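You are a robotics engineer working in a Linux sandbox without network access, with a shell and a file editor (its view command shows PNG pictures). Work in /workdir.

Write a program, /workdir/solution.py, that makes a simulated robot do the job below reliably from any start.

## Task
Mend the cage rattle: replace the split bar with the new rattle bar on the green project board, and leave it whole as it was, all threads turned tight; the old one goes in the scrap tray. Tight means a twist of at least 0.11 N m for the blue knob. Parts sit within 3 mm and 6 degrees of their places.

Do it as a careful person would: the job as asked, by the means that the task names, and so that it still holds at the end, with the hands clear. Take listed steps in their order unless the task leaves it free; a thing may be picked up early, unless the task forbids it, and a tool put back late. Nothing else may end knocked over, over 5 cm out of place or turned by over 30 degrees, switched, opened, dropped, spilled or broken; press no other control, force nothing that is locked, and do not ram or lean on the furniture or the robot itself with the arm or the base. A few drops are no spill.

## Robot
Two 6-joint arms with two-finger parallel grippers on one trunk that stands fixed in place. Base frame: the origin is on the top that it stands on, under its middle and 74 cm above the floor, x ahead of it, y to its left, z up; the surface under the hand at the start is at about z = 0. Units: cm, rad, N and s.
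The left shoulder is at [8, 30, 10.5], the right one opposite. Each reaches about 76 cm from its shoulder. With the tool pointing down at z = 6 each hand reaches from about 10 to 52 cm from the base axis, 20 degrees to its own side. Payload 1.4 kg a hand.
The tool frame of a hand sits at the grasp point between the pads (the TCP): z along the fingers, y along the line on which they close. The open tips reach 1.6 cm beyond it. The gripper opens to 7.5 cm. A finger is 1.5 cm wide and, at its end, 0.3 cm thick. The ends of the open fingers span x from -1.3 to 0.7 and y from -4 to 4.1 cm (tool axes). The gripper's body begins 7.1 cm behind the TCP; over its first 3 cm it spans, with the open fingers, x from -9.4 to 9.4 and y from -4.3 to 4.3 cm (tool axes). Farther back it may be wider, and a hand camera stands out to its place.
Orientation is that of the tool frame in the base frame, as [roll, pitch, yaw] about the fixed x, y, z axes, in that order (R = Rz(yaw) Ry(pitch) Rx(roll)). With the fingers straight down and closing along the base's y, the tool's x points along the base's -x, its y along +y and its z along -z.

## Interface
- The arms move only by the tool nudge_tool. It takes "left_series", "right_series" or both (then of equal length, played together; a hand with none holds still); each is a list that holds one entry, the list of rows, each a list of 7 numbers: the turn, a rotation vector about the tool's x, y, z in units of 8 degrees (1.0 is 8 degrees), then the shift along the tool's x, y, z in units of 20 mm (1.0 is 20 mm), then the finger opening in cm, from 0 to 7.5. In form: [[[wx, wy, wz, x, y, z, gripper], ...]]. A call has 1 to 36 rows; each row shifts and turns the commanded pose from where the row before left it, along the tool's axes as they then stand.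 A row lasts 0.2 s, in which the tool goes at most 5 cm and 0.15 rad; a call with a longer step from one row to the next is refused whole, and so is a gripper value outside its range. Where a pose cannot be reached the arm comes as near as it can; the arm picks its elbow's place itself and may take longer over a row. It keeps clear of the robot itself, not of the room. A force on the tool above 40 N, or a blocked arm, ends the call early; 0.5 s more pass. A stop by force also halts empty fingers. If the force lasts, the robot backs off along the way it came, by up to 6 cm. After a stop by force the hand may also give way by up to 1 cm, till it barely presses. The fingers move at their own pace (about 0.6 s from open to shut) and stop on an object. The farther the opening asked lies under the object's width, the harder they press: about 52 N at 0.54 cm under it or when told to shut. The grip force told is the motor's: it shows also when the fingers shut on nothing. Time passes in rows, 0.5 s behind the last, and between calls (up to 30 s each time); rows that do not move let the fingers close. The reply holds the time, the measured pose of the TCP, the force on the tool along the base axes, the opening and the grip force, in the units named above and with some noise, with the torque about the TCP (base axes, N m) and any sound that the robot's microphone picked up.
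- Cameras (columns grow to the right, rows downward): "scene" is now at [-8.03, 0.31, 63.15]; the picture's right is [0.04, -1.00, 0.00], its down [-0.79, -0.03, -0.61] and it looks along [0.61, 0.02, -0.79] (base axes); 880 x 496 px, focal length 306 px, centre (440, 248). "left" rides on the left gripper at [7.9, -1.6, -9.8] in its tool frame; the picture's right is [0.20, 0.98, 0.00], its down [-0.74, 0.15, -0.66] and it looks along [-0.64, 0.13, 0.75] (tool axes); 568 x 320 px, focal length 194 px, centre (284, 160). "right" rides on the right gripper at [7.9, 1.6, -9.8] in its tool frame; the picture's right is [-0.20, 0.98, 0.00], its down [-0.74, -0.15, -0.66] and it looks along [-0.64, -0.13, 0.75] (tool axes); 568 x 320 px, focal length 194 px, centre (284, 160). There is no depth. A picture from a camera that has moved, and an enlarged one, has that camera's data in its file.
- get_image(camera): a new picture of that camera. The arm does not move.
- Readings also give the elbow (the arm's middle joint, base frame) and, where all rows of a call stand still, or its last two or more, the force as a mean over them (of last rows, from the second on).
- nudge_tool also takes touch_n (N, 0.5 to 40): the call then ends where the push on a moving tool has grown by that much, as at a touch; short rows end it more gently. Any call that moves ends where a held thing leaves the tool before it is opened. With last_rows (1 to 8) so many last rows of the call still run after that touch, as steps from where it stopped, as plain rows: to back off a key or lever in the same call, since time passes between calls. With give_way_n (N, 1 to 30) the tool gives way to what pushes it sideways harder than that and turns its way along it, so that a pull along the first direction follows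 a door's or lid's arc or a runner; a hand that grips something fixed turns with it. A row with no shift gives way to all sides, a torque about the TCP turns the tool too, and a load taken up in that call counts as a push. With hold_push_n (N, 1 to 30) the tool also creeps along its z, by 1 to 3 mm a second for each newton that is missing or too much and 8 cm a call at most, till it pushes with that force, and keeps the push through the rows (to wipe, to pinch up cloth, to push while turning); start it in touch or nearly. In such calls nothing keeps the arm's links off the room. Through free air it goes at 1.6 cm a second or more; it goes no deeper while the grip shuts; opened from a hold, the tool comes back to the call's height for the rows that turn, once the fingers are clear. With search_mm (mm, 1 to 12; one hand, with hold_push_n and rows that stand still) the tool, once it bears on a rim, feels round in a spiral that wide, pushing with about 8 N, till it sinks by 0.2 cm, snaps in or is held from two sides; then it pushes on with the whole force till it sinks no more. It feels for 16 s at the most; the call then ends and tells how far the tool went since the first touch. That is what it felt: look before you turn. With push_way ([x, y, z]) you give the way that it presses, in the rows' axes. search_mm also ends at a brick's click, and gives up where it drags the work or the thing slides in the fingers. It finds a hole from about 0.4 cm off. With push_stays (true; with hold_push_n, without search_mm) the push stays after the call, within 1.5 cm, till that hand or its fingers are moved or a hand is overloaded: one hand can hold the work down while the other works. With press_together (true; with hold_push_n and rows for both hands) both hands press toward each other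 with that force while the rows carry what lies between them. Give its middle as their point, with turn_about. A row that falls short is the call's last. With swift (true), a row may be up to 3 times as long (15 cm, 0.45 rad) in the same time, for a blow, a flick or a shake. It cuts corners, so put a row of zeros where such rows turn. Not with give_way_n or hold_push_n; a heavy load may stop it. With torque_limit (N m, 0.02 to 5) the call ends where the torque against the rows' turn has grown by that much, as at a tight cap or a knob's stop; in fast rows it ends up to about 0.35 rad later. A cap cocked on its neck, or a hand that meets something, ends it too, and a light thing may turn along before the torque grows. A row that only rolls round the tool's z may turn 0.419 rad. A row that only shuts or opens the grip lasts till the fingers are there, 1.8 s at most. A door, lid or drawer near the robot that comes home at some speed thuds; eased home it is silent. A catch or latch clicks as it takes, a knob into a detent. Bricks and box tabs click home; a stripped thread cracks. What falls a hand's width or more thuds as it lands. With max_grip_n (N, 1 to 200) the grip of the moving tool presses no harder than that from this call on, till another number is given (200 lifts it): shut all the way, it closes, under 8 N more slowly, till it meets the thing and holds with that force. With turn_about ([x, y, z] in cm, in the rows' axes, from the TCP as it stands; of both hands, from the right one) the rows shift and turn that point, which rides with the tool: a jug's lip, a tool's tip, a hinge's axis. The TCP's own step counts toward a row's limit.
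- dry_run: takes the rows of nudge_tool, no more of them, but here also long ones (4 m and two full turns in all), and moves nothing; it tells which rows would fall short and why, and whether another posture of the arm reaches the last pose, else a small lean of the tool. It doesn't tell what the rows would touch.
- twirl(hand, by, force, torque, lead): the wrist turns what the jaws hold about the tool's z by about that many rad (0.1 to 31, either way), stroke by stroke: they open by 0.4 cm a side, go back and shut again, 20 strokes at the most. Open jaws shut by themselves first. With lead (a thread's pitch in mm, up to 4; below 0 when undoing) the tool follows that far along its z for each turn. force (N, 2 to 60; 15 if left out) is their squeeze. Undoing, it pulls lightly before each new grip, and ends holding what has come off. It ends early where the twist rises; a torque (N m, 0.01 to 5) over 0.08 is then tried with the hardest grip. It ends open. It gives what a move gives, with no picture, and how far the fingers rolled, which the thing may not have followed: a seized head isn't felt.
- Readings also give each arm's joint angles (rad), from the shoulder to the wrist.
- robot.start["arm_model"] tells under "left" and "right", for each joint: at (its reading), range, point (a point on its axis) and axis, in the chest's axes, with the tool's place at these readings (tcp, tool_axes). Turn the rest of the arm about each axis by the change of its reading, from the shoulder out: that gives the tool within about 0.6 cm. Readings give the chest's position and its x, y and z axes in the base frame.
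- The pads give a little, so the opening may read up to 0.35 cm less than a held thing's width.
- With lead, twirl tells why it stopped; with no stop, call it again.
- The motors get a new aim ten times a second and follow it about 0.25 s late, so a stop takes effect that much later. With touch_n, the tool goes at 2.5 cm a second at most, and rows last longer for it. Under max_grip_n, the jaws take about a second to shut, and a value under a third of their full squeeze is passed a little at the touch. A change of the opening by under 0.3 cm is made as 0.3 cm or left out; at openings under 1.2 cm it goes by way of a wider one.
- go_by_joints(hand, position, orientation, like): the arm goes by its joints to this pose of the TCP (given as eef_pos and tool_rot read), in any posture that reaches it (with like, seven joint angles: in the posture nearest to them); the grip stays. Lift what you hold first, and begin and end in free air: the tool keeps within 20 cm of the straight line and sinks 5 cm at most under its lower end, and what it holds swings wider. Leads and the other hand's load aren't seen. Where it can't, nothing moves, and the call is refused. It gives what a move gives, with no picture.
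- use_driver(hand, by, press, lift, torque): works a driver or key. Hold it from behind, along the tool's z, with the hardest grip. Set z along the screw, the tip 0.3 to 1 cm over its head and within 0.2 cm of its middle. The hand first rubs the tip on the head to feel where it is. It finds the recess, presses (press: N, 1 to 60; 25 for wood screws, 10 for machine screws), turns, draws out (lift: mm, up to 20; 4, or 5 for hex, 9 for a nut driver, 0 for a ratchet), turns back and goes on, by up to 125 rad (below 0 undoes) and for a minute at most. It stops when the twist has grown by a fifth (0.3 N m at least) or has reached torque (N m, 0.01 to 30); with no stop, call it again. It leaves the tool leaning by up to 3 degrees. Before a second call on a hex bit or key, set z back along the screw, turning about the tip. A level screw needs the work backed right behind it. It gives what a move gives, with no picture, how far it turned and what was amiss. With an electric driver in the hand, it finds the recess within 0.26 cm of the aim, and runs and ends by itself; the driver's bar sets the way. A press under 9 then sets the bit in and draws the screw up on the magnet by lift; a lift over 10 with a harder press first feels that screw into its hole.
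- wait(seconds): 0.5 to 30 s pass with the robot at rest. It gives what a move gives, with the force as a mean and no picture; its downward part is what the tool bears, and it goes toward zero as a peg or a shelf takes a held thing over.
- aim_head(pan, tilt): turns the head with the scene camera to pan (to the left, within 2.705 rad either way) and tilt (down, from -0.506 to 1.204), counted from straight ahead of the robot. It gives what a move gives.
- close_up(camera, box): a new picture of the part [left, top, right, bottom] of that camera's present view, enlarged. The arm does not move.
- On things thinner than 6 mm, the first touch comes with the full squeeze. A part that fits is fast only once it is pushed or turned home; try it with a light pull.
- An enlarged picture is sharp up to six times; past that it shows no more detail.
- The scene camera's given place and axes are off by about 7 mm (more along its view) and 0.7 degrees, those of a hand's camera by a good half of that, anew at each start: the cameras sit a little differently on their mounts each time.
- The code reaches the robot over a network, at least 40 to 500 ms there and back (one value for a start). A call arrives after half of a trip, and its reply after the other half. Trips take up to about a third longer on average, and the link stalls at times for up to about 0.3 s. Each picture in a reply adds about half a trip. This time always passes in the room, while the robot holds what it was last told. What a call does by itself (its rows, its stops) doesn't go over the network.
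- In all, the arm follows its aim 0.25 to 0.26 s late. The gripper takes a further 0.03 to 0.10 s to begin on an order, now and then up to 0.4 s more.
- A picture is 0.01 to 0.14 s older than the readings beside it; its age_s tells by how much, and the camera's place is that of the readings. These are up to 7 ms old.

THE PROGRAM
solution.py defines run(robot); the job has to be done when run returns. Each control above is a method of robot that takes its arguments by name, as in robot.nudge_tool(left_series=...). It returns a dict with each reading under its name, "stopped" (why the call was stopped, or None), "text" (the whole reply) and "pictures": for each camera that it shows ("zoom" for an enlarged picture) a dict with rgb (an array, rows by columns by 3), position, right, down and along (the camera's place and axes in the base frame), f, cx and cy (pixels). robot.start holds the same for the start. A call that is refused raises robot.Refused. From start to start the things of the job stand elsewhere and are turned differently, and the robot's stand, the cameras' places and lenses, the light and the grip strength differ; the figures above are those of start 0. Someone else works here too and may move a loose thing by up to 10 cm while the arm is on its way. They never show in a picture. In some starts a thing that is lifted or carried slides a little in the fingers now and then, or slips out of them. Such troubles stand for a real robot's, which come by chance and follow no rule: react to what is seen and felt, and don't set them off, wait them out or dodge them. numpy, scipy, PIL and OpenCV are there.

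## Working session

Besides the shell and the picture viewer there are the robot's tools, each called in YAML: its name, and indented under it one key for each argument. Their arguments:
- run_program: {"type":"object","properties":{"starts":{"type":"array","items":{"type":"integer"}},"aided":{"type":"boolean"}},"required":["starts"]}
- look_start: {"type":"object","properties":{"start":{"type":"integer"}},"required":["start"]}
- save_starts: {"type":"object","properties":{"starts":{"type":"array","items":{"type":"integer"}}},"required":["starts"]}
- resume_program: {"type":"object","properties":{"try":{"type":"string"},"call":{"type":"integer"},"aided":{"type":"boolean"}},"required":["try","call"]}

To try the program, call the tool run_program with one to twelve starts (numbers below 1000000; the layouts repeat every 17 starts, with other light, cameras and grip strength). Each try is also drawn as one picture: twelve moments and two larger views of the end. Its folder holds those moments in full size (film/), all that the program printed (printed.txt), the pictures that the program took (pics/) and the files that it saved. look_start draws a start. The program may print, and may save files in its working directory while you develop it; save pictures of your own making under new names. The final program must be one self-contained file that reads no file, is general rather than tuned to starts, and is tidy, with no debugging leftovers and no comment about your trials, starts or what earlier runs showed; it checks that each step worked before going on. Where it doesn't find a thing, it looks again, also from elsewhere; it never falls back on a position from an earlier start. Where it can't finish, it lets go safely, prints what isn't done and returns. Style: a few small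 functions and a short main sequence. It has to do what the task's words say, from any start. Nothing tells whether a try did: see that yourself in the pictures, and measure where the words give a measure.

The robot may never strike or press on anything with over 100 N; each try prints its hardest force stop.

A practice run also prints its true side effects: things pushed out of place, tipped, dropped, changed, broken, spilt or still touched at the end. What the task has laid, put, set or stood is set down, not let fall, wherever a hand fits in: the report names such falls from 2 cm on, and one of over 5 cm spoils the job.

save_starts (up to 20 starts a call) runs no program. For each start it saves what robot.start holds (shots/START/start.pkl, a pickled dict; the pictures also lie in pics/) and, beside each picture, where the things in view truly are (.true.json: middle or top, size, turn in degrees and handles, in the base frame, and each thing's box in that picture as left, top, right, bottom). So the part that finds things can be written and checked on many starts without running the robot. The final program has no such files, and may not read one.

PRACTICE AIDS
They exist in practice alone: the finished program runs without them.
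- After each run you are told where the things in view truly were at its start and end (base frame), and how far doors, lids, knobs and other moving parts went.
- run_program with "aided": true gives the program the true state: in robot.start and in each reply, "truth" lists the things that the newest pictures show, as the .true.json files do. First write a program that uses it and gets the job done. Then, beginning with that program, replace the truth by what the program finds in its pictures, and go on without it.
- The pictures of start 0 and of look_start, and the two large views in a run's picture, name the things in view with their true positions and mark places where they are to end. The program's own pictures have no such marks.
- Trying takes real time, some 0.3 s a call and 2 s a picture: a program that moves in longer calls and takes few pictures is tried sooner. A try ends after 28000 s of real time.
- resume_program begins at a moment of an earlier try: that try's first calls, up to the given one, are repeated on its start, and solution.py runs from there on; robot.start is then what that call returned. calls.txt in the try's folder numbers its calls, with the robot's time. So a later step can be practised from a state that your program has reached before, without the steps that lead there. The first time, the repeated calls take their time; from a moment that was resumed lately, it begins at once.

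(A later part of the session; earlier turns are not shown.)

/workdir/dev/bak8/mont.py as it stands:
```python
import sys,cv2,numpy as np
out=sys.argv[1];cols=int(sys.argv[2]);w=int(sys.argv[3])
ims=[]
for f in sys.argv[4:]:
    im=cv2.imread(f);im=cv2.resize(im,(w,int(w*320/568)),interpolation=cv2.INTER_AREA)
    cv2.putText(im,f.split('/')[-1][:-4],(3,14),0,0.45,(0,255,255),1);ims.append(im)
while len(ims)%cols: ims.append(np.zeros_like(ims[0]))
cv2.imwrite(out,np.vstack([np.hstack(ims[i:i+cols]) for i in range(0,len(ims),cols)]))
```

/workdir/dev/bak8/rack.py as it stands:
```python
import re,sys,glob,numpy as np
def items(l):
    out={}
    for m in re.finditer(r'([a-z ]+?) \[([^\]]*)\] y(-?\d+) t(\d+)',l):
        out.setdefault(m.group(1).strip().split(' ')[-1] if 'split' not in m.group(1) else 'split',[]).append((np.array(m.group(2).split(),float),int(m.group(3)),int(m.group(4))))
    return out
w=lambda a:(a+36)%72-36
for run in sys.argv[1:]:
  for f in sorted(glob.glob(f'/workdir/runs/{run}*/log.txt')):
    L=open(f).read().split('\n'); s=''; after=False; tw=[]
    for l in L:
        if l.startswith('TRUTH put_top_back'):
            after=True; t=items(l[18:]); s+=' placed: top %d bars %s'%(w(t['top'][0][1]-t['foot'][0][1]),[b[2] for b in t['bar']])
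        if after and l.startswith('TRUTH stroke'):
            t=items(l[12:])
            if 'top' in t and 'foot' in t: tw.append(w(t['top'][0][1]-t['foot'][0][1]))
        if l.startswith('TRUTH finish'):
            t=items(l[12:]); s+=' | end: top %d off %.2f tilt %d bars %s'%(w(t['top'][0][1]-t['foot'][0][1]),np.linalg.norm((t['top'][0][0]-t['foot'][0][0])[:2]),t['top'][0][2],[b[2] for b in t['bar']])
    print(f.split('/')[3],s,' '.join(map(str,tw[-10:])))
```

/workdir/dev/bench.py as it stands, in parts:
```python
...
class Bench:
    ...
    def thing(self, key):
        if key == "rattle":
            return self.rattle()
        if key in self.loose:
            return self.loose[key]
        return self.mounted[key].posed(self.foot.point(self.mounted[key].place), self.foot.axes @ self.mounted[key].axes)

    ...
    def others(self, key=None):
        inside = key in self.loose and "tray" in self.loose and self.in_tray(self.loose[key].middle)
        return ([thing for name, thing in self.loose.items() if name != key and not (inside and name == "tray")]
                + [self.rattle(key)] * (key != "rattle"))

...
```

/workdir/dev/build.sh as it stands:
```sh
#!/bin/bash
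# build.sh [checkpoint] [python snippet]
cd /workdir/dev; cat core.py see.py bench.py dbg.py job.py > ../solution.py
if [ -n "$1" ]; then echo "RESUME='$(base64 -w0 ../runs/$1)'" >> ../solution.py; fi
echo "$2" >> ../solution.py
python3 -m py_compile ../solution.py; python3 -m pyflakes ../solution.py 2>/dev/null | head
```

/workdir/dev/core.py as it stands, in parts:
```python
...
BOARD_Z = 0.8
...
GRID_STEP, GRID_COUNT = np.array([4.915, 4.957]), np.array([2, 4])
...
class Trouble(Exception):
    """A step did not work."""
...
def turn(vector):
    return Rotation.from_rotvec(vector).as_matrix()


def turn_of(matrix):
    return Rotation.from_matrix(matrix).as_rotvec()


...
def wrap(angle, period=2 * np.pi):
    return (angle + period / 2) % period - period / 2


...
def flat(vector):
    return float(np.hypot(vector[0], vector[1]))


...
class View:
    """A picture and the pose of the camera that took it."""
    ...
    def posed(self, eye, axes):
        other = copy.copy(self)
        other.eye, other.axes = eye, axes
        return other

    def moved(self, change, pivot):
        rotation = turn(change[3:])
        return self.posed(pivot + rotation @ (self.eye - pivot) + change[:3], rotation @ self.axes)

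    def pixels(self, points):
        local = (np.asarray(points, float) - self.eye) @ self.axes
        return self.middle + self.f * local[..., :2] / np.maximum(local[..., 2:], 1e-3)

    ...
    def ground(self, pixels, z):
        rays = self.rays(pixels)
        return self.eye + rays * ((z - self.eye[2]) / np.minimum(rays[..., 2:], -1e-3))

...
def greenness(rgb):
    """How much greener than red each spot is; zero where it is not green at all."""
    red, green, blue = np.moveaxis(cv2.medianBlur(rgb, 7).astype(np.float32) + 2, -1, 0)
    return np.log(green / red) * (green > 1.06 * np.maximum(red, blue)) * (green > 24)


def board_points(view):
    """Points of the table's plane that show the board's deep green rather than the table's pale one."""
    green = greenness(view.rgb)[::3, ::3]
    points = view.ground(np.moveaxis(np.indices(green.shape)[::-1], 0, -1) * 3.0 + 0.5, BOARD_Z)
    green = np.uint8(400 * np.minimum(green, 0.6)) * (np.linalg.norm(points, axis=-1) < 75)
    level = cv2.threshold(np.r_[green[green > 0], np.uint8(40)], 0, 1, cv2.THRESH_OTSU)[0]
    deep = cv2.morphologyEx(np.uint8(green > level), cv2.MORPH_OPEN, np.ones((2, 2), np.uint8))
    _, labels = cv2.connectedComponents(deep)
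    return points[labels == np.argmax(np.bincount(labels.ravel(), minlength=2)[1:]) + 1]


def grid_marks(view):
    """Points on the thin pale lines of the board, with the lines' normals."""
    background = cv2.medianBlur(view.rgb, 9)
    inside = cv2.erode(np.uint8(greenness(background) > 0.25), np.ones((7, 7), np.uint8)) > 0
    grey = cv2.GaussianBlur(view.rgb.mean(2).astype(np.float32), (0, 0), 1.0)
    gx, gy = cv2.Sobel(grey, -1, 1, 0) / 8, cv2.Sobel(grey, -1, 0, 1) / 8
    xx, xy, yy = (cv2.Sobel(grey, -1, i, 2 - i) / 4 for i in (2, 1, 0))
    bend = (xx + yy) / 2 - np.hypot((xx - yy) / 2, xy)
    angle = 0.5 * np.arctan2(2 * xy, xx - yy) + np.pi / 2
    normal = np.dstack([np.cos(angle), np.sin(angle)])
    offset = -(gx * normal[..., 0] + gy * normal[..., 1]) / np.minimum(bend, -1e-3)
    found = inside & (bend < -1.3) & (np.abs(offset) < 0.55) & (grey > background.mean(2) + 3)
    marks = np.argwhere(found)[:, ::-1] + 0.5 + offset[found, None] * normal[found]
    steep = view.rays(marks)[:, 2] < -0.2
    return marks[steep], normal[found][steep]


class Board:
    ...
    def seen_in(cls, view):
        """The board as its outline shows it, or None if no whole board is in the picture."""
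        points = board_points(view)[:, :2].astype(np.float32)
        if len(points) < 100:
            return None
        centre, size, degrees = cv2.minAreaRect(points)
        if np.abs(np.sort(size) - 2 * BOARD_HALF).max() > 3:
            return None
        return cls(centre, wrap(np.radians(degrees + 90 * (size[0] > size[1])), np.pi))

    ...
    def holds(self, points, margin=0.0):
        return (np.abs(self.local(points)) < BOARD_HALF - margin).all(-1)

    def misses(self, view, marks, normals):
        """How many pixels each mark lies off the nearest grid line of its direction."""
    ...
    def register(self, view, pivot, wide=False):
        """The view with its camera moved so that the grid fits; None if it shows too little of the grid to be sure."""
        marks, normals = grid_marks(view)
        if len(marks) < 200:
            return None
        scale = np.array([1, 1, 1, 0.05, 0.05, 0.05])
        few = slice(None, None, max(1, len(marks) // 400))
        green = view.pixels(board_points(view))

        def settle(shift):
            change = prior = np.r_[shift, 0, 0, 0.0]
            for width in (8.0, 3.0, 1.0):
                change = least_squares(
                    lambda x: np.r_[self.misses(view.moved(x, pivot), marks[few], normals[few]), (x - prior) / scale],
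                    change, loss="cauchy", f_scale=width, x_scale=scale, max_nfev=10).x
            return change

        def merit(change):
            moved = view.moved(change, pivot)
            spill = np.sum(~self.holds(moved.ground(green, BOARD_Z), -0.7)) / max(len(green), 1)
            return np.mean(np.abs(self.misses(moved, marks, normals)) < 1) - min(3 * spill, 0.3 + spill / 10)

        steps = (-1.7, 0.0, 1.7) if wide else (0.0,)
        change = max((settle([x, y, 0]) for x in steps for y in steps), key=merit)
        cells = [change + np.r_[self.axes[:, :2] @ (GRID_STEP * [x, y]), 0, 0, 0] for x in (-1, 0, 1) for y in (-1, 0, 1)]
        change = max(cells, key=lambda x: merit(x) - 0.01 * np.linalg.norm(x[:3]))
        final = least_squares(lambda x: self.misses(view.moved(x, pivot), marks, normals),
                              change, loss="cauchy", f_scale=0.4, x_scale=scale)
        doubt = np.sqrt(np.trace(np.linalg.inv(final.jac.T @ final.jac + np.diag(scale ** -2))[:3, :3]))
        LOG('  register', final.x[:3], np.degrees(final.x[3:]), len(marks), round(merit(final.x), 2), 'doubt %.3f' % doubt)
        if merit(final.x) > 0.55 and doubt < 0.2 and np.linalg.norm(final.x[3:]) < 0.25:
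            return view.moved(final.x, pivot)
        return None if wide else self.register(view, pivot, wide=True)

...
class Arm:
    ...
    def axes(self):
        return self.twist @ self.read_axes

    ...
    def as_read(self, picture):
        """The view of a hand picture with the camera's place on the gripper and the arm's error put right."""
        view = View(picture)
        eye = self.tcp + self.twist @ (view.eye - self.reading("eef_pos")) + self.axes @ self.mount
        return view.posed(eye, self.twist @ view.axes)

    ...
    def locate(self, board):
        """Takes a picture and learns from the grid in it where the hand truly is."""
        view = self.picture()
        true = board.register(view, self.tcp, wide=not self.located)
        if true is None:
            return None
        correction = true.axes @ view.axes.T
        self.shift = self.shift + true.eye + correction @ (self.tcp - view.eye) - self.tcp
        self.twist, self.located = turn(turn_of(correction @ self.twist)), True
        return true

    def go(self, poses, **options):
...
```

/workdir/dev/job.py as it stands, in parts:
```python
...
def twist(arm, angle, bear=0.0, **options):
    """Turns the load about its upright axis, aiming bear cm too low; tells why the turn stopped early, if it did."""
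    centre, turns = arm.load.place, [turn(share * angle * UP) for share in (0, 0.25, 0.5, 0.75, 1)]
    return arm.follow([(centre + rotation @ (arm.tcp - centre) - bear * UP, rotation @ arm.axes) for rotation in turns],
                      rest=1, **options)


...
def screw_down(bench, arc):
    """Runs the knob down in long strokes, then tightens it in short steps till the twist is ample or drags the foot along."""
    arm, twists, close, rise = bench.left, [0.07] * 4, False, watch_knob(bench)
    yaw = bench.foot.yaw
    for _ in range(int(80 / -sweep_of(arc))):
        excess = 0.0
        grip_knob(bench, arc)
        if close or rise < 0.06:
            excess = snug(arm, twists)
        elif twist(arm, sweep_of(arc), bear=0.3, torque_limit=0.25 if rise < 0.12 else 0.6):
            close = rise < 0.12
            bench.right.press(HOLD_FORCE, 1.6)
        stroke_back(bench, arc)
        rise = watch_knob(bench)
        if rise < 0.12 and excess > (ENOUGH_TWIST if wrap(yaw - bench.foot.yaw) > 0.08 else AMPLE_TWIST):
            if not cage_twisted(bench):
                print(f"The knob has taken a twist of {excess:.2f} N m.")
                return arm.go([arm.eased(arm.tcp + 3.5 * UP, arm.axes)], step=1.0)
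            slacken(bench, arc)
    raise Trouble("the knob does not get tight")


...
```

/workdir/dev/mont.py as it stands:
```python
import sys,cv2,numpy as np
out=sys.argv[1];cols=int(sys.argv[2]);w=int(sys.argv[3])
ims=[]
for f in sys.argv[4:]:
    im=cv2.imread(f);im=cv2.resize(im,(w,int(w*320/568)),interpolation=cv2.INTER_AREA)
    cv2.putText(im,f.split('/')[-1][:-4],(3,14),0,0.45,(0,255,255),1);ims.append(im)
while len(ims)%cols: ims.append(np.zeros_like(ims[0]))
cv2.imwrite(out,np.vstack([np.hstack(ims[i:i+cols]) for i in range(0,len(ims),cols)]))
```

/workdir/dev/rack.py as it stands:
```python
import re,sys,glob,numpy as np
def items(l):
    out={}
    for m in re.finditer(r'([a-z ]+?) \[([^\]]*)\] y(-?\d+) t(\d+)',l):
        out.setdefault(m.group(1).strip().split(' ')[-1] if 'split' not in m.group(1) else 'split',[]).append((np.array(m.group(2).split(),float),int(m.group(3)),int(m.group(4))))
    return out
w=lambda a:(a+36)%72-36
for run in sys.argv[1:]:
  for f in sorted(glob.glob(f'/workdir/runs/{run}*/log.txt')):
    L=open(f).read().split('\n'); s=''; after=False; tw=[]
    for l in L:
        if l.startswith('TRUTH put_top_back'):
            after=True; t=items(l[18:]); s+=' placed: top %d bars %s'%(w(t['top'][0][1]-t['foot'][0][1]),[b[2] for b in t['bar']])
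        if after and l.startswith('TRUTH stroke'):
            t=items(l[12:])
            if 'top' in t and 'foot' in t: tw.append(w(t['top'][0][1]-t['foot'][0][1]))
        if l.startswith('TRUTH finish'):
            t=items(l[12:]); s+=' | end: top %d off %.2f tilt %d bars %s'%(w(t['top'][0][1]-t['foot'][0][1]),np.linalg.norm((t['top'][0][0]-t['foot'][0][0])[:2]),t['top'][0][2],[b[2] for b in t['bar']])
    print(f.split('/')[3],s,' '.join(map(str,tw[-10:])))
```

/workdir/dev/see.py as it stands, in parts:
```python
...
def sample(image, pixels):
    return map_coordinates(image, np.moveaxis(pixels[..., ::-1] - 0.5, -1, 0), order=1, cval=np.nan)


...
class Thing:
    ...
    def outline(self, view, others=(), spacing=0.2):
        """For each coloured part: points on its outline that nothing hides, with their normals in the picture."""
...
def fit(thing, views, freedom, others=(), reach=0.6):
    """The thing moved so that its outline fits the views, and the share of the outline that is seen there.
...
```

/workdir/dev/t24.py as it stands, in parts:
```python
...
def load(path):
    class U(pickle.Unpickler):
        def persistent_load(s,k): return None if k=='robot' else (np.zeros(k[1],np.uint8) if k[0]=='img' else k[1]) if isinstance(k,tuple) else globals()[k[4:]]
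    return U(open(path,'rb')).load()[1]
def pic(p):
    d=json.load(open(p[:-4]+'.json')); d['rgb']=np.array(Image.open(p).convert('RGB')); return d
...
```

```bash
cd /workdir/dev; P=../runs/066_start211/pics; python3 mont.py /tmp/m1.png 3 520 $P/570_left.png $P/572_left.png $P/591_left.png $P/594_zoom.png $P/601_zoom.png $P/611_left.png
```

```text
(no output)
```

View /tmp/m1.png

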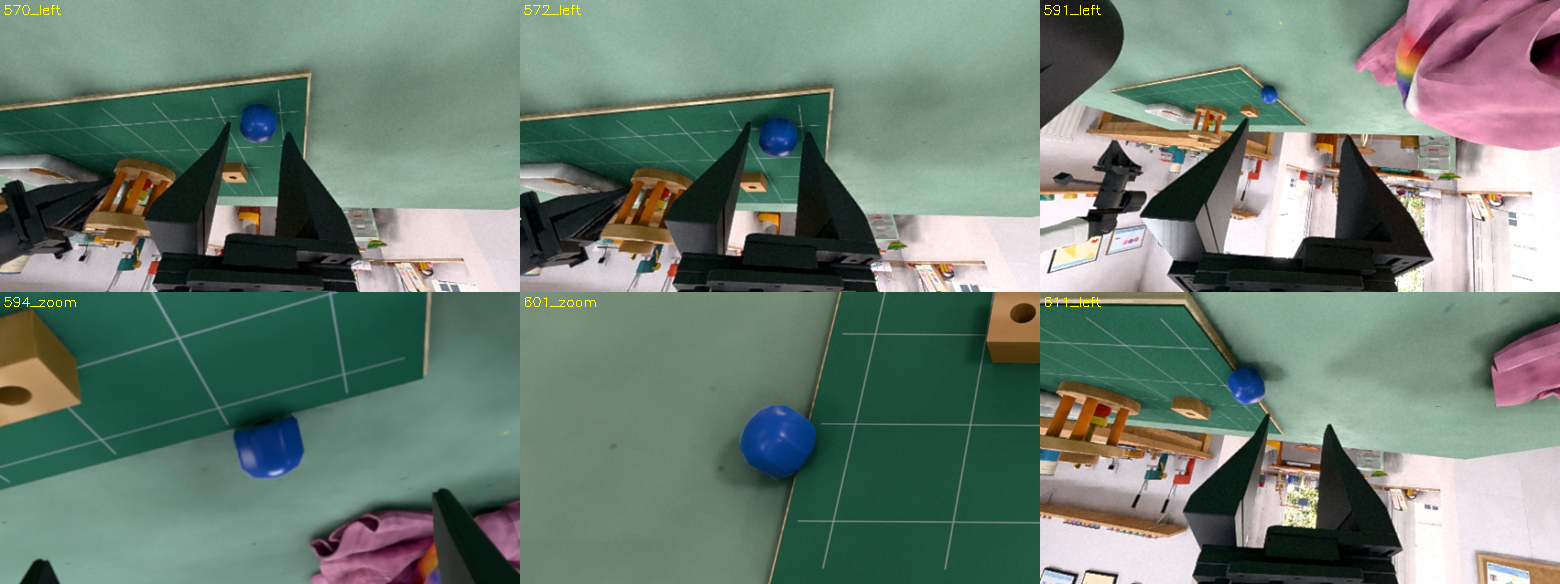

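```bash
cd /workdir/dev; sed -n '936,959p' ../runs/066_start211/log.txt | sed 's/  */ /g' | cut -c1-200; sed -n '527,541p' ../runs/066_start211/calls.txt; cat > t28.py <<'E'
exec(open('/workdir/dev/t24.py').read().split("if __name__")[0])
b=load('/workdir/runs/066_start211/ck_trouble2.pkl')
print(list(b.loose),list(b.mounted),b.lost)
for n in (570,572):
    v=b.left.as_read(pic(f'/workdir/runs/066_start211/pics/{n}_left.png')); v=b.board.register(v,v.eye+12*v.axes[:,2])
    k=b.thing('knob'); print(n,v.eye,v.pixels(k.middle),fit(k,[v],(0.3,0.3,0,0,0,0),b.others('knob'))[1],fit(k,[v],(0.3,0.3,0,0,0,0),[])[1])
    for o in b.others('knob'): print('  ',o.name,sum(len(p) for _,p,_ in k.outline(v,[o])),((o.corners-v.eye)@v.axes[:,2]).min())
E
python3 t28.py
```

```text
choose left knob (0.64, 0.12, -0.84) [(array([37.63, 3.01, 12.26]), -101, np.float64(0.3)), (array([37.49, 3. , 12.26]), -71, np.float64(0.3)), (array([37.37, 2.92, 12.26]), -41, np.float64(0.3)), (ar
choose left knob (4.91, 0.72, np.float64(0.0)) [(array([27.76, 21.11, 6.26]), -22, np.float64(0.3)), (array([27.76, 21.11, 2.76]), -22, np.float64(0.3))]
travel left [37.18 2.93 13.48] [27.76 21.11 6.26] 14.0
l t 852.9 p [27.45 21.16 6.17] yaw -22 z [ 0.27 -0.11] F [-0.9 -1.3 1.4] M [0.03 0. 0.06] w 4.28 0.1 oF [0.6, -0.4, 23.1]
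 register [0.25 0.18 0.09] [-0.01 -0.24 -0.03] 1404 0.66 doubt 0.036
 refresh knob [28.03 21.01 0.8 ] d [0.01 0.01 0. ] yaw 78.3 tilt 0.0 share 0.97
l t 855.1 p [27.81 21.07 3.9 ] yaw -22 z [ 0.27 -0.11] F [0.7 0.3 0.9] M [ 0.05 -0.03 -0.02] w 4.28 0.2 oF [0.7, 0.5, 24.2]
 register [0.11 0.1 0.01] [-0.02 -0.09 0.22] 1128 0.69 doubt 0.040
 refresh knob [28.01 21.03 0.8 ] d [-0.02 0.02 0. ] yaw 78.3 tilt 0.0 share 0.94
 nudge [-0.18 -0.04 0.15]
l t 857.1 p [27.75 21.12 2.68] yaw -22 z [ 0.28 -0.11] F [1. 1.2 1.5] M [ 0.03 0.03 -0.03] w 4.28 0.0 oF [0.3, -0.1, 23.8]
 register [-0.05 -4.96 -0.01] [-0.03 0.03 0. ] 1080 0.7 doubt 0.042
 refresh knob [28.01 21.13 0.8 ] d [0. 0.11 0. ] yaw 78.3 tilt 0.0 share 0.02
 nudge [0.04 4.97 0.09]
l t 860.5 p [27.73 20.41 2.68] yaw -22 z [ 0.27 -0.12] F [ 1.5 -1.2 -0.9] M [ 0. -0.03 0.05] w 4.28 0.0 oF [-0.3, -0.4, 24.5]
 nudge [0.02 0.73 0.07]
l t 862.2 p [27.72 20.86 2.72] yaw -22 z [ 0.27 -0.11] F [ 2.5 -1.4 -0.6] M [ 0.01 -0.02 0.05] w 4.28 0.1 oF [0.3, 1.0, 24.0]
 nudge [0.03 0.28 0.03]
l t 863.5 p [27.78 21.23 2.72] yaw -22 z [ 0.28 -0.11] F [ 2.6 -1.6 0.3] M [-0.05 -0.01 0.01] w 4.28 0.0 oF [0.4, -0.1, 23.1]
 nudge [-0.03 -0.09 0.03]
l t 864.9 p [27.63 21.13 2.69] yaw -22 z [ 0.28 -0.11] F [2.6 0. 0. ] M [-0.04 0.02 -0.05] w 4.28 0.1 oF [0.8, 0.5, 23.6]
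l t 866.8 p [27.55 21.32 2.69] yaw -22 z [ 0.27 -0.1 ] F [1. 0.8 0.6] M [ 0.02 0.04 -0.04] w 0.0 0.0 {'max_grip_n': 40} oF [-0.9, -2.6, 26.9]
l t 868.0 p [27.56 21.35 2.69] yaw -22 z [ 0.27 -0.1 ] F [ 0.2 -0.5 0.1] M [ 0.07 0.01 -0.03] w 4.44 0.0 oF [-0.9, -1.3, 25.6]
TROUBLE put_knob_back the left hand did not get hold of the knob
527 848.0 s get_image
528 852.9 s nudge_tool
529 853.1 s get_image
530 855.1 s nudge_tool
531 855.4 s get_image
532 857.1 s nudge_tool
533 857.3 s get_image
534 860.5 s nudge_tool
535 862.2 s nudge_tool
536 863.5 s nudge_tool
537 864.9 s nudge_tool
538 866.8 s nudge_tool
539 868.0 s nudge_tool
540 868.2 s get_image
541 871.5 s nudge_tool
['tray', 'block', 'knob', 'split bar'] [1, 2, 3, 4, 0, 'top'] {}
570 [17.25 18.78 10.69] [354.02 132.78] 0.03259198119242986 0.03259198119242986
   tray 60 20.526307267830557
   block 60 20.001272590553977
   split bar 60 24.400571860593388
   rattle 60 17.78682197316367
572 [17.08 18.74  9.48] [357.   149.11] 0.021447611848513286 0.021447611848513286
   tray 60 20.01821261565027
   block 60 19.481496831146124
   split bar 60 23.894028003154155
   rattle 60 17.26580081313074
```

```bash
cd /workdir/dev; cat > t28.py <<'E'
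exec(open('/workdir/dev/t24.py').read().split("if __name__")[0])
b=load('/workdir/runs/066_start211/ck_put_top_back.pkl')
out=[]
for n in (570,572,591,611):
    v=b.left.as_read(pic(f'/workdir/runs/066_start211/pics/{n}_left.png'))
    # pose from the picture itself
    p=pic(f'/workdir/runs/066_start211/pics/{n}_left.png'); v=View(p); a=b.left
    g=greenness(v.rgb); im=v.rgb.copy()
    px=v.pixels(board_points(v)).astype(int); im[px[:,1],px[:,0]]=(255,0,0)
    out.append(np.vstack([im,np.dstack([np.uint8(np.clip(g,0,0.6)*400)]*3)]))
    print(n,np.percentile(g[g>0],[5,25,50,75,95]))
Image.fromarray(np.hstack(out)).resize((1700,479)).save('/tmp/m1.png')
E
python3 t28.py
```

```text
570 [0.17 0.19 0.2  0.46 0.97]
572 [0.17 0.19 0.2  0.39 0.95]
591 [0.12 0.18 0.19 0.22 0.73]
611 [0.14 0.18 0.21 0.66 0.86]
```

View /tmp/m1.png

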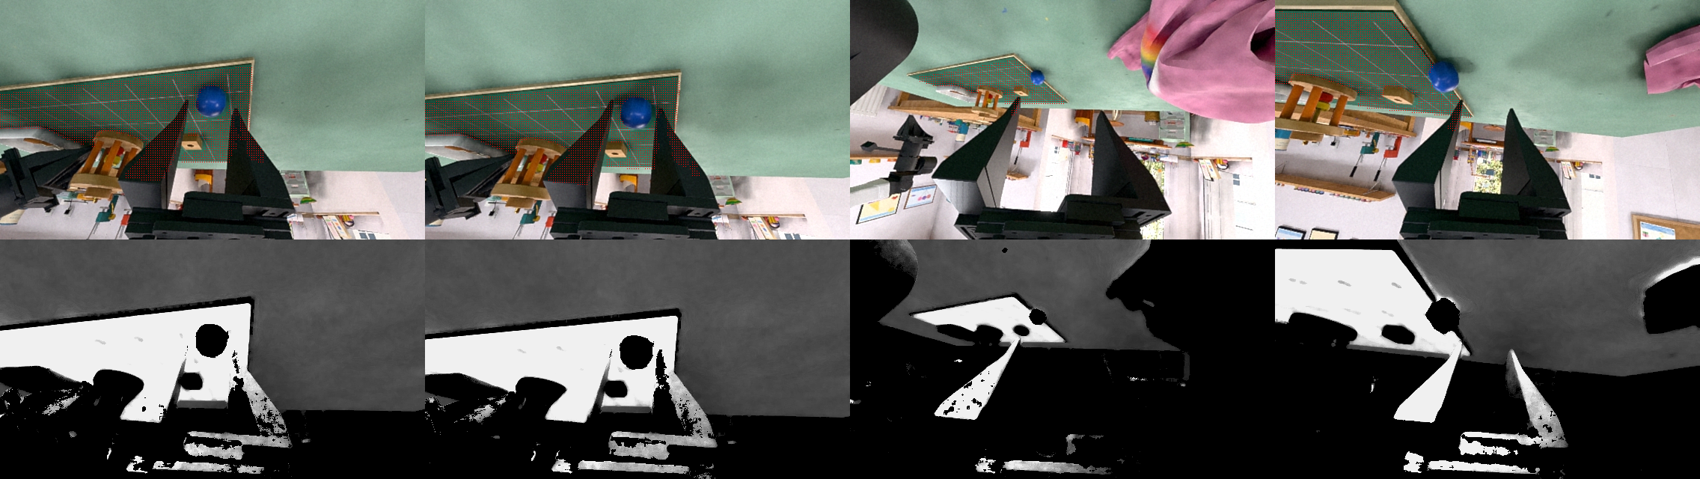

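```bash
cd /workdir/dev; cp core.py core_old.py; python3 - <<'E'
def sub(f,a,b,n=1):
    s=open(f).read(); assert s.count(a)==n,(f,a,s.count(a)); open(f,'w').write(s.replace(a,b))
s=open('core.py').read()
a=s.index('def board_points'); b=s.index('def grid_marks')
s=s[:a]+'''def green_pixels(view):
    """Pixels that show the board's deep green, and pixels that show the table's pale one."""
    green, light = greenness(view.rgb)[::3, ::3], cv2.medianBlur(view.rgb, 7)[::3, ::3, 1]
    pixels = np.moveaxis(np.indices(green.shape)[::-1], 0, -1) * 3.0 + 0.5
    green = np.uint8(400 * np.minimum(green, 0.6)) * (np.linalg.norm(view.ground(pixels, BOARD_Z), axis=-1) < 75)
    level = cv2.threshold(np.r_[green[green > 0], np.uint8(40)], 0, 1, cv2.THRESH_OTSU)[0]
    usual = np.percentile(np.r_[light[green > level], 0], 70)
    deep, pale = (cv2.morphologyEx(np.uint8(mask), cv2.MORPH_OPEN, np.ones((2, 2), np.uint8))
                  for mask in ((green > level) & (light > 0.55 * usual), (green > 0) & (green < level) & (light > 1.2 * usual)))
    _, labels = cv2.connectedComponents(deep)
    return pixels[labels == np.argmax(np.bincount(labels.ravel(), minlength=2)[1:]) + 1], pixels[pale > 0]


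'''+s[b:]
open('core.py','w').write(s)
sub('core.py','points = board_points(view)[:, :2].astype(np.float32)','points = view.ground(green_pixels(view)[0], BOARD_Z)[:, :2].astype(np.float32)')
sub('core.py','        green = view.pixels(board_points(view))\n','        deep, pale = green_pixels(view)\n')
sub('core.py','''            spill = np.sum(~self.holds(moved.ground(green, BOARD_Z), -0.7)) / max(len(green), 1)
''','''            spill = (np.sum(~self.holds(moved.ground(deep, BOARD_Z), -0.7))
                     + np.sum(self.holds(moved.ground(pale, BOARD_Z), 0.7))) / max(len(deep), 1)
''')
E
cat > t29.py <<'E'
exec(open('/workdir/dev/t24.py').read().split("if __name__")[0])
src=open('/workdir/dev/core_old.py').read(); exec(src[src.index('def board_points'):src.index('def grid_marks')])
import multiprocessing as mp,os,random
def one(a):
    run,f=a; b=B[run]; arm=b.left if 'left' in f else b.right
    v=View(pic(f)); v=v.posed(v.eye+arm.shift+arm.axes@arm.mount*0,arm.twist@v.axes); pivot=v.eye+12*v.axes[:,2]
    t=b.board.register(v,pivot)
    if t is None or np.linalg.norm(t.eye-v.eye)>3.3: return f[14:],None if t is None else 'jump'
    marks,normals=grid_marks(t); g=t.pixels(board_points(t)); deep,pale=green_pixels(t); bd=b.board; M=[]
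    for x,y in [(0,0)]+[(x,y) for x in(-1,0,1) for y in(-1,0,1) if x or y]:
        m=t.posed(t.eye+bd.axes[:,:2]@(GRID_STEP*[x,y]),t.axes); share=np.mean(np.abs(bd.misses(m,marks,normals))<1)
        s0=np.sum(~bd.holds(m.ground(g,BOARD_Z),-0.7))/max(len(g),1)
        s1=(np.sum(~bd.holds(m.ground(deep,BOARD_Z),-0.7))+np.sum(bd.holds(m.ground(pale,BOARD_Z),0.7)))/max(len(deep),1)
        M.append([share-min(3*s,0.3+s/10) for s in(s0,s1)])
    M=np.array(M); return f[14:],np.r_[M[0],M[0]-M[1:].max(0)]
runs=[os.path.basename(d) for d in sorted(glob.glob('/workdir/runs/066_*')+glob.glob('/workdir/runs/057_*'))]
B={r:load(f'/workdir/runs/{r}/ck_take_top_off.pkl') for r in runs}
random.seed(1); jobs=[]
for r in runs:
    fs=sorted(glob.glob(f'/workdir/runs/{r}/pics/*_left.png')+glob.glob(f'/workdir/runs/{r}/pics/*_right.png'))[6:]
    mid=[f for f in fs if 200<int(os.path.basename(f).split('_')[0])<470]
    jobs+=[(r,f) for f in random.sample(mid,min(40,len(mid)))+random.sample(fs,10)]
jobs+=[('066_start211',f'/workdir/runs/066_start211/pics/{n}_left.png') for n in(568,570,572,611)]
with mp.Pool(2) as p: R=p.map(one,jobs)
print(len(R),[(f,r) for f,r in R if r is None or isinstance(r,str)])
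G=[(f,r) for f,r in R if isinstance(r,np.ndarray)]; A=np.array([r for _,r in G])
print(np.percentile(A,[0,1,5,25,50],axis=0))
for i in np.argsort(A[:,3])[:8]: print(G[i])
print(G[-4:])
E
time OMP_NUM_THREADS=1 python3 t29.py
```

```text
1204 [('066_start202/pics/393_right.png', None), ('066_start211/pics/735_left.png', None)]
[[ 0.59  0.55 -0.06 -0.03]
 [ 0.72  0.61 -0.02 -0.01]
 [ 0.81  0.82 -0.01  0.  ]
 [ 0.89  0.89  0.    0.  ]
 [ 0.93  0.93  0.    0.08]]
('066_start202/pics/382_right.png', array([ 0.79,  0.79, -0.03, -0.03]))
('066_start202/pics/361_right.png', array([ 0.79,  0.79, -0.03, -0.03]))
('066_start202/pics/373_right.png', array([ 0.81,  0.81, -0.03, -0.03]))
('066_start202/pics/335_right.png', array([ 0.8 ,  0.79, -0.02, -0.03]))
('057_start46/pics/371_right.png', array([ 0.85,  0.85, -0.02, -0.01]))
('057_start46/pics/326_right.png', array([ 0.84,  0.84, -0.02, -0.01]))
('057_start46/pics/319_right.png', array([ 0.82,  0.82, -0.02, -0.01]))
('057_start46/pics/319_right.png', array([ 0.82,  0.82, -0.02, -0.01]))
[('066_start211/pics/568_left.png', array([0.67, 0.84, 0.01, 0.32])), ('066_start211/pics/570_left.png', array([ 0.69,  0.86, -0.04,  0.32])), ('066_start211/pics/572_left.png', array([ 0.65,  0.86, -0.06,  0.33])), ('066_start211/pics/611_left.png', array([0.82, 0.86, 0.  , 0.17]))]
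real	1m52.507s
user	3m30.392s
sys	0m9.680s
```

```bash
cd /workdir/dev; sed -i 's/merit(x) - 0.01 \* np.linalg.norm(x\[:3\])/merit(x) - 0.03 * np.linalg.norm(x[:3])/' core.py; grep -c "0.03 \* np.linalg.norm" core.py; python3 - <<'E'
s=open('t29.py').read()
a=s.index('random.seed(1)'); b=s.index('with mp.Pool')
s=s[:a]+'''jobs=[]
for r in runs:
    for h in('left','right'):
        fs=[f for f in sorted(glob.glob(f'/workdir/runs/{r}/pics/*_{h}.png')) if int(os.path.basename(f).split('_')[0])>16]
        jobs+=[(r,fs[0])]
'''+s[b:s.index('print(np.percentile')]+'''
for h in('left','right'): print(h,np.sort([r[3] for f,r in G if h in f]))
print(np.array([np.r_[B[r].left.shift,B[r].right.shift] for r in runs]))
'''
open('t30.py','w').write(s)
E
OMP_NUM_THREADS=1 python3 t30.py
```

```text
1
48 []
left [0.   0.01 0.01 0.01 0.02 0.02 0.02 0.03 0.03 0.03 0.04 0.05 0.05 0.05 0.06 0.07 0.07 0.08 0.08 0.11 0.11 0.12 0.13 0.15]
right [0.02 0.05 0.07 0.08 0.09 0.09 0.12 0.12 0.13 0.13 0.13 0.15 0.15 0.16 0.17 0.17 0.18 0.2  0.21 0.21 0.24 0.28 0.29 0.33]
[[-0.11  0.01 -0.28  0.56 -0.44  0.27]
 [-1.34 -0.43 -0.24 -1.2   0.55  2.03]
 [-1.1  -0.72 -0.03 -1.11 -0.53  1.51]
 [ 0.23 -1.1  -0.18  0.98 -0.62  1.19]
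 [ 1.08 -1.07  0.24  2.58 -0.5  -0.23]
 [ 1.04  1.08 -0.29  1.21  1.4   0.98]
 [-1.36  0.27  0.06 -0.55  2.18  1.82]
 [ 0.17  0.78 -0.52  0.48  0.35  0.79]
 [ 0.02 -0.39 -0.1   0.37 -0.37  1.14]
 [ 0.48  0.57 -0.23  1.3   0.35  0.41]
 [ 1.07 -0.66 -0.15  1.24  0.12  1.24]
 [-1.82 -0.12 -0.15  0.11 -1.15 -1.1 ]
 [ 0.95  1.07 -0.15  1.39  0.99  1.15]
 [ 0.09  1.22 -0.18  0.5   0.99  0.54]
 [ 0.4   0.1  -0.57  0.78 -1.39  0.4 ]
 [-0.16  0.62 -0.02  0.57  1.35  1.34]
 [-0.48 -0.79 -0.27 -0.64 -0.26  1.28]
 [ 0.36  0.73 -0.37  0.46  0.28  0.17]
 [ 0.89 -0.99 -0.29  1.37 -0.23  1.47]
 [-0.88  0.31 -0.16  1.07 -0.78 -1.08]
 [-1.44  0.87 -0.57 -1.19  0.65  1.72]
 [-0.42  0.24 -0.45  0.15 -0.25  0.27]
 [-0.02 -0.29 -0.09  0.23  0.68  2.18]
 [-0.69  0.9  -0.01 -0.76  0.99  1.5 ]]
```

```bash
cd /workdir/dev; python3 - <<'E'
def sub(f,a,b,n=1):
    s=open(f).read(); assert s.count(a)==n,(f,a,s.count(a)); open(f,'w').write(s.replace(a,b))
sub('core.py','''        self.shift = self.shift + true.eye + correction @ (self.tcp - view.eye) - self.tcp
        self.twist, self.located = turn(turn_of(correction @ self.twist)), True
        return true
''','''        jump, settled = true.eye + correction @ (self.tcp - view.eye) - self.tcp, self.located
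        self.shift, self.twist, self.located = self.shift + jump, turn(turn_of(correction @ self.twist)), True
        if settled and flat(jump) > 3.3:
            raise Trouble(f"the {self.hand} hand is not where it seemed to be")
        return true
''')
sub('job.py','wrap(yaw - bench.foot.yaw) > 0.08','wrap(yaw - bench.foot.yaw) > 0.12')
E
cat > /tmp/s.py <<'E'
import re,glob,collections,numpy as np
D=collections.defaultdict(list)
for f in glob.glob('/workdir/runs/066*/log.txt')+glob.glob('/workdir/runs/057*/log.txt'):
    L=open(f).read().split('\n')
    for a,b in zip(L,L[1:]):
        m=re.match(r'  refresh (top|knob|new bar|split bar) .*share (\S+)',a)
        if m and 'nudge' in b: D[m[1]].append(float(m[2]))
for k,v in D.items(): print(k,len(v),np.sort(v)[:8],np.median(v))
E
python3 /tmp/s.py
```

```text
top 100 [0.63 0.66 0.68 0.69 0.7  0.7  0.71 0.71] 0.89
split bar 48 [0.21 0.64 0.67 0.68 0.68 0.68 0.7  0.71] 0.89
new bar 58 [0.97 0.97 0.99 0.99 1.   1.   1.   1.  ] 1.0
knob 50 [0.02 0.8  0.81 0.83 0.83 0.84 0.85 0.87] 0.975
```

```bash
cd /workdir/runs; grep -B9 -A4 "refresh split bar.*share 0.21" 066*/log.txt 057*/log.txt | sed 's/  */ /g' | cut -c1-190
```

```text
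066_start207/log.txt- refresh rattle [27.35 2.26 0.8 ] d [ 0.02 -0. 0. ] yaw -0.5 tilt 0.0 share 0.90
066_start207/log.txt-DULL [56.12 0. 0. 0. 0. ] [272. 128. 140. 200. 64.]
066_start207/log.txt-choose right split bar (0.84, 0.27, np.float64(0.23)) [(array([29.97, 2.19, 11.59]), 27, np.float64(0.15)), (array([29.97, 2.19, 8.09]), 27, np.float64(0.15))]
066_start207/log.txt-travel right [ 29.84 -11.52 13.5 ] [29.97 2.19 11.59] 13.7
066_start207/log.txt-r t 397.6 p [29.93 2.14 11.78] yaw 28 z [0.14 0.06] F [1.7 1.6 1.5] M [-0.02 0.09 0.04] w 2.3 0.1 oF [0.1, -0.3, -0.6]
066_start207/log.txt- register [ 0.82 -1.33 -0.26] [-3.58 0.03 0.43] 1756 0.85 doubt 0.023
066_start207/log.txt- refresh rattle [27.35 2.24 0.8 ] d [-0. -0.02 0. ] yaw -0.1 tilt 0.0 share 0.90
066_start207/log.txt-r t 399.6 p [29.63 2.07 9.76] yaw 28 z [0.13 0.07] F [ 1.4 1.3 11.3] M [-0.06 0.12 0.07] w 2.3 0.0 oF [0.5, -1.0, -0.8]
066_start207/log.txt- register [ 0.07 -0.07 -0.05] [-0.03 -0.38 0.02] 1930 0.79 doubt 0.018
066_start207/log.txt: refresh split bar [29.91 2.52 1.2 ] d [-0.14 0.29 0. ] yaw -0.1 tilt 0.0 share 0.21
066_start207/log.txt- nudge [ 0.27 0.18 -0.31]
066_start207/log.txt-r t 401.0 p [30.07 2.48 9.16] yaw 28 z [0.13 0.08] F [-3. -4. -2.2] M [ 0. 0.07 -0.02] w 2.3 0.0 oF [0.9, -0.2, 0.3]
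066_start207/log.txt- nudge [-0.1 -0.29 0.24]
066_start207/log.txt-r t 402.3 p [30.19 2.3 9.13] yaw 28 z [0.13 0.08] F [1. 1.6 0. ] M [ 0.05 0.01 -0.01] w 2.3 0.1 oF [0.5, 0.1, 0.1]
```

```bash
cd /workdir/dev; ./build.sh 066_start211/ck_trouble2.pkl 'UPSET=True'
```

```text
(no output)
```

resume_program:
  try: "066_start211"
  call: 540
  aided: true

```text
start 211: the program ran to its end; ended at 1713 s after 492 calls; force stops 0; side effects: none; picture: runs/067_start211/film.png
truly, at the start (base frame, cm): red rattle ring middle [38.5, 2.0, 3.0], turned 90.0 degrees; rattle bar middle [39.3, 4.6, 4.8], turned 90.0 degrees; rattle bar middle [36.3, 3.6, 4.8], turned 90.0 degrees; rattle bar middle [36.3, 0.4, 4.8], turned 90.0 degrees; rattle bar middle [38.5, 15.0, 4.4], turned 90.0 degrees; rattle top middle [38.5, 2.0, 8.7], turned 90.0 degrees; blue knob middle [38.5, 2.0, 11.1], turned 90.0 degrees; rattle scrap top [38.5, -12.5, 1.2], turned 90.0 degrees; scrap tray middle [38.5, -12.5, 1.9], turned 90.0 degrees; pink t-shirt middle [23.9, 50.7, 3.2], its own corners (two of the hem, then the upper outer ends) [[34.1, 53.4, 0.2], [25.2, 54.9, 0.1], [16.6, 57.9, 0.3], [27.7, 41.4, 0.1]], the middle of its top edge [14.3, 47.3, 0.9], 23% lying open; rattle foot middle [38.5, 2.0, 5.7], turned 90.0 degrees; green project board middle [38.5, 2.0, 1.2], turned 90.0 degrees
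truly, at the end (base frame, cm): red rattle ring middle [38.9, 1.5, 3.0], turned 87.0 degrees; yellow rattle ring middle [38.9, 1.5, 4.5], turned 87.0 degrees; rattle bar middle [39.9, 4.0, 4.8], turned 83.0 degrees; rattle bar middle [36.8, 3.3, 4.8], turned 86.0 degrees; rattle bar middle [36.6, 0.1, 4.8], turned 87.0 degrees; rattle bar middle [39.5, -1.1, 4.8], turned 86.0 degrees; rattle top middle [38.9, 1.5, 8.7], turned 86.0 degrees; blue knob middle [38.9, 1.6, 11.1], turned -180.0 degrees; split bar middle [38.4, -12.8, 1.7], turned 121.0 degrees; rattle scrap top [38.6, -12.6, 1.2], turned 90.0 degrees; scrap tray middle [38.6, -12.6, 1.9], turned 90.0 degrees; pink t-shirt middle [23.9, 50.7, 3.2], its own corners (two of the hem, then the upper outer ends) [[34.1, 53.4, 0.2], [25.2, 54.9, 0.1], [16.6, 57.9, 0.3], [27.7, 41.4, 0.1]], the middle of its top edge [14.3, 47.3, 0.9], 23% lying open; rattle foot middle [38.9, 1.6, 5.7], turned 86.0 degrees; green project board middle [38.6, 1.9, 1.2], turned 90.0 degrees
While trying to screw the knob on tight: the left hand is not where it seemed to be.
While trying to screw the knob on tight: the left hand did not get hold of the knob.
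The knob has taken a twist of 0.21 N m.
The rattle is mended, its knob is tight and the split bar lies in the scrap tray.
```

```bash
cd /workdir/runs; grep -n "TRUTH [a-ru-z]\|TRUTH trouble\|^find knob\|^examine\|TROUBLE\|refresh knob.* d \[ *-*0\.[0-9]* *-*0\.[0-9]* *0\. *\]\|choose .* knob\|  load" 067_start211/log.txt | sed 's/  */ /g; s/np.float64//g; s/array//g' | sed 's/^\([0-9]*:TRUTH [a-z_]*\).*\(knob \[[^]]*\] y[-0-9]* t[0-9]*\).*/\1 \2/' | cut -c1-150 | head -64; grep -n -B6 "passed its limit" 066_start206/log.txt | sed 's/  */ /g' | cut -c1-170 | head -12
```

```text
9:find knob 0 [28.01 21.03 0.8 ] yaw 78.3 [0. 0. 1.] 0.0
24:examine knob (20, 29) 2 [31.58 25.57 1.39] [-0.29 -0.96 -0. ] 0.75 0.71
25:examine knob (20, 29) 2 [31.49 25.62 1.44] [-0.96 0.28 0.02] 0.74 0.71
26:examine knob (20, 29) 2 [31.57 25.45 1.43] [-0.06 -1. 0.01] 0.69 0.66
27:TRUTH examined knob [31.28 25.73 1.6 ] y108 t34
43:examine knob (20, 29) 2 [31.51 25.64 1.41] [-0.96 0.27 0.01] 0.71 0.68
44:examine knob (20, 29) 2 [31.57 25.55 1.39] [-0.29 -0.96 -0. ] 0.72 0.68
45:examine knob (20, 29) 2 [31.61 25.69 1.46] [-0.01 -0.01 1. ] 0.69 0.66
46:TRUTH examined knob [31.28 25.73 1.6 ] y108 t34
47:choose left knob (5.78, 0.43, (0.73)) [(([30.89, 25.82, 5.67]), -16, (0.65)), (([30.89, 25.82, 2.17]), -16, (0.65))]
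48:choose left knob (5.78, 0.43, (0.73)) [(([30.89, 25.82, 5.67]), -16, (0.65)), (([30.89, 25.82, 2.17]), -16, (0.65))]
52:TROUBLE put_knob_back the left hand is not where it seemed to be
53:TRUTH trouble knob [31.28 25.73 1.6 ] y108 t34
60:find knob 0 [32.48 25.4 1.41] yaw 170.4 [-0.97 0.24 0.01] 1.0
76:examine knob (20, 29) 2 [31.58 25.58 1.38] [-0.29 -0.96 -0. ] 0.72 0.68
77:examine knob (20, 29) 2 [31.52 25.65 1.4 ] [-0.96 0.28 0.01] 0.7 0.67
78:examine knob (20, 29) 2 [31.6 25.7 1.39] [ 0.86 -0.52 -0.01] 0.69 0.65
79:TRUTH examined knob [31.28 25.73 1.6 ] y108 t34
80:choose left knob (2.48, 0.26, (0.81)) [(([31.38, 24.95, 5.63]), 73, (0.65)), (([31.38, 24.95, 2.13]), 73, (0.65))]
81:choose left knob (2.48, 0.26, (0.81)) [(([31.38, 24.95, 5.63]), 73, (0.65)), (([31.38, 24.95, 2.13]), 73, (0.65))]
85: refresh knob [31.84 26.7 1.38] d [-0.02 0.19 0. ] yaw 147.2 tilt 90.0 share 0.64
88: refresh knob [31.85 26.74 1.38] d [0.01 0.04 0. ] yaw 147.2 tilt 90.0 share 0.63
92: refresh knob [31.88 26.75 1.38] d [0.03 0.01 0. ] yaw 147.2 tilt 90.0 share 0.52
116: load knob [27.11 14.06 2.24] d [-0.03 -0.04 -0.02] axis [ 8.97 15.68] share 0.03
120:TRUTH parked knob [26.28 14.23 2.1 ] y24 t117
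124: refresh knob [26.51 14.67 0.8 ] d [-0.8 0.41 0. ] yaw 57.6 tilt 0.0 share 0.27
140:examine knob (20, 29) 3 [26.57 14.69 2.37] [-0. -0.02 1. ] 0.72 0.68
141:examine knob (20, 29) 3 [26.47 14.69 2.25] [-0.96 0.28 0.01] 0.7 0.67
142:examine knob (20, 29) 3 [26.54 14.69 2.26] [-0.71 -0.7 -0.01] 0.7 0.67
143:TRUTH examined knob [26.18 14.33 2.1 ] y21 t119
166:choose left knob (0.59, 0.19, -0.77) [(([37.63, 3.09, 12.23]), -101, (0.4)), (([37.44, 3.07, 12.23]), -71, (0.4)), (([37.28, 2.97, 12.23]), -41, (
167:choose left knob (3.53, 0.7, (0.0)) [(([26.27, 14.92, 6.72]), -37, (0.4)), (([26.27, 14.92, 3.22]), -37, (0.4))]
171: refresh knob [26.58 14.58 1.3 ] d [ 0.02 -0.13 0. ] yaw 56.4 tilt 0.0 share 0.70
174: refresh knob [26.63 14.6 1.3 ] d [0.05 0.02 0. ] yaw 56.4 tilt 0.0 share 0.67
178: refresh knob [26.65 14.59 1.3 ] d [ 0.02 -0.01 0. ] yaw 56.4 tilt 0.0 share 0.68
184:TROUBLE put_knob_back the left hand did not get hold of the knob
185:TRUTH trouble knob [26.18 14.43 2. ] y-36 t90
196:find knob 0 [26.51 14.74 1.3 ] yaw 55.6 [0. 0. 1.] 0.82
210:examine knob (20, 29) 3 [26.57 14.78 2.12] [-0.55 -0.83 0. ] 0.94 1.22
211:examine knob (20, 29) 3 [26.56 14.8 2.12] [-0.69 -0.72 -0.02] 0.95 1.14
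212:examine knob (20, 29) 3 [26.54 14.75 2.13] [-0.32 -0.95 0. ] 0.8 0.76
213:TRUTH examined knob [26.18 14.43 2.1 ] y-36 t90
214:choose left knob (5.03, 0.21, (0.94)) [(([26.22, 14.3 , 6.46]), 56, (0.5)), (([26.22, 14.3 , 2.96]), 56, (0.5))]
215:choose left knob (5.03, 0.21, (0.94)) [(([26.22, 14.3 , 6.46]), 56, (0.5)), (([26.22, 14.3 , 2.96]), 56, (0.5))]
219: refresh knob [27.06 15.6 2.12] d [0.01 0.04 0. ] yaw -51.1 tilt 90.0 share 0.93
222: refresh knob [27.07 15.6 2.12] d [ 0. -0. 0.] yaw -51.1 tilt 90.0 share 0.96
226: refresh knob [27.05 15.59 2.12] d [-0.02 -0. 0. ] yaw -51.1 tilt 90.0 share 0.84
245: load knob [27.29 13.83 2.4 ] d [ 0.05 -0.05 -0.2 ] axis [12.8 20.84] share 0.84
254:TRUTH parked knob [27.28 13.93 2.3 ] y84 t25
272:examine knob (20, 29) 3 [27.16 13.6 1.93] [0.01 0.01 1. ] 0.98 0.98
273:examine knob (20, 29) 3 [27.11 13.61 1.79] [-0.88 -0.47 -0.02] 0.87 0.8
274:examine knob (20, 29) 3 [27.02 13.57 1.79] [-0.97 -0.25 -0.02] 0.8 0.73
275:TRUTH examined knob [26.98 13.43 1.9 ] y82 t0
300:choose left knob (0.64, 0.17, -0.69) [(([37.57, 3. , 12.26]), -92, (0.3)), (([37.45, 2.98, 12.26]), -67, (0.3)), (([37.35, 2.9 , 12.26]), -41, (0.
301:choose left knob (2.97, 0.75, (0.0)) [(([26.93, 13.77, 6.3 ]), -38, (0.3)), (([26.93, 13.77, 2.8 ]), -38, (0.3))]
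305: refresh knob [27.15 13.64 0.84] d [-0. 0.04 0. ] yaw 58.1 tilt 0.0 share 0.98
308: refresh knob [27.13 13.66 0.84] d [-0.02 0.02 0. ] yaw 58.1 tilt 0.0 share 0.95
312: refresh knob [27.14 13.65 0.84] d [ 0.01 -0. 0. ] yaw 58.1 tilt 0.0 share 0.88
329: load knob [37.41 2.87 12.48] d [0.17 0.04 0.11] axis [0.9 0.95] share 0.67
339: load knob [37.56 2.66 11.24] d [ 0. -0.05 -0.02] axis [0.39 0.28] share 0.85
353: load knob [37.58 2.68 10.59] d [0. 0. 0.] axis [0.78 0.64] share 0.89
355:TRUTH home knob [37.58 2.63 11.6 ] y123 t0
831:TRUTH put_knob_back knob [37.78 2.53 11. ] y-180 t0
839:TRUTH finish knob [37.78 2.53 11.1 ] y-180 t0
748- nudge [ 0.08 -0.02 0.06]
749-l t 615.8 p [38.81 1.05 12.58] yaw 19 z [0.21 0.1 ] F [ 1. -1.2 -1.5] M [ 0.05 -0.02 0.01] w 2.52 36.6 oF [0.8, 0.7, 22.6]
750- nudge [ 0.13 -0.12 0.2 ]
751-l t 617.0 p [38.9 0.94 12.66] yaw 19 z [0.21 0.09] F [ 4.4 -4.2 1.1] M [ 0.06 -0.02 0.05] w 2.52 36.4 oF [0.0, 1.2, 22.9]
752- nudge [0.03 0.01 0.12]
753- slide [ 0.03 0.01 -0.54]
754:l t 618.2 p [39.03 0.95 12.41] yaw 19 z [0.21 0.09] F [-4.3 4.6 -7.2] M [-0.04 -0.03 0.01] w 2.52 36.8 stopped in row 3 (right hand): the force on the tool passed its
755:TROUBLE put_knob_back the left arm was stopped on its way (stopped in row 3 (right hand): the force on the tool passed its limit at 40 N (the readings are from after 
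```

```bash
cd /workdir/dev; ./build.sh
```

```text
(no output)
```

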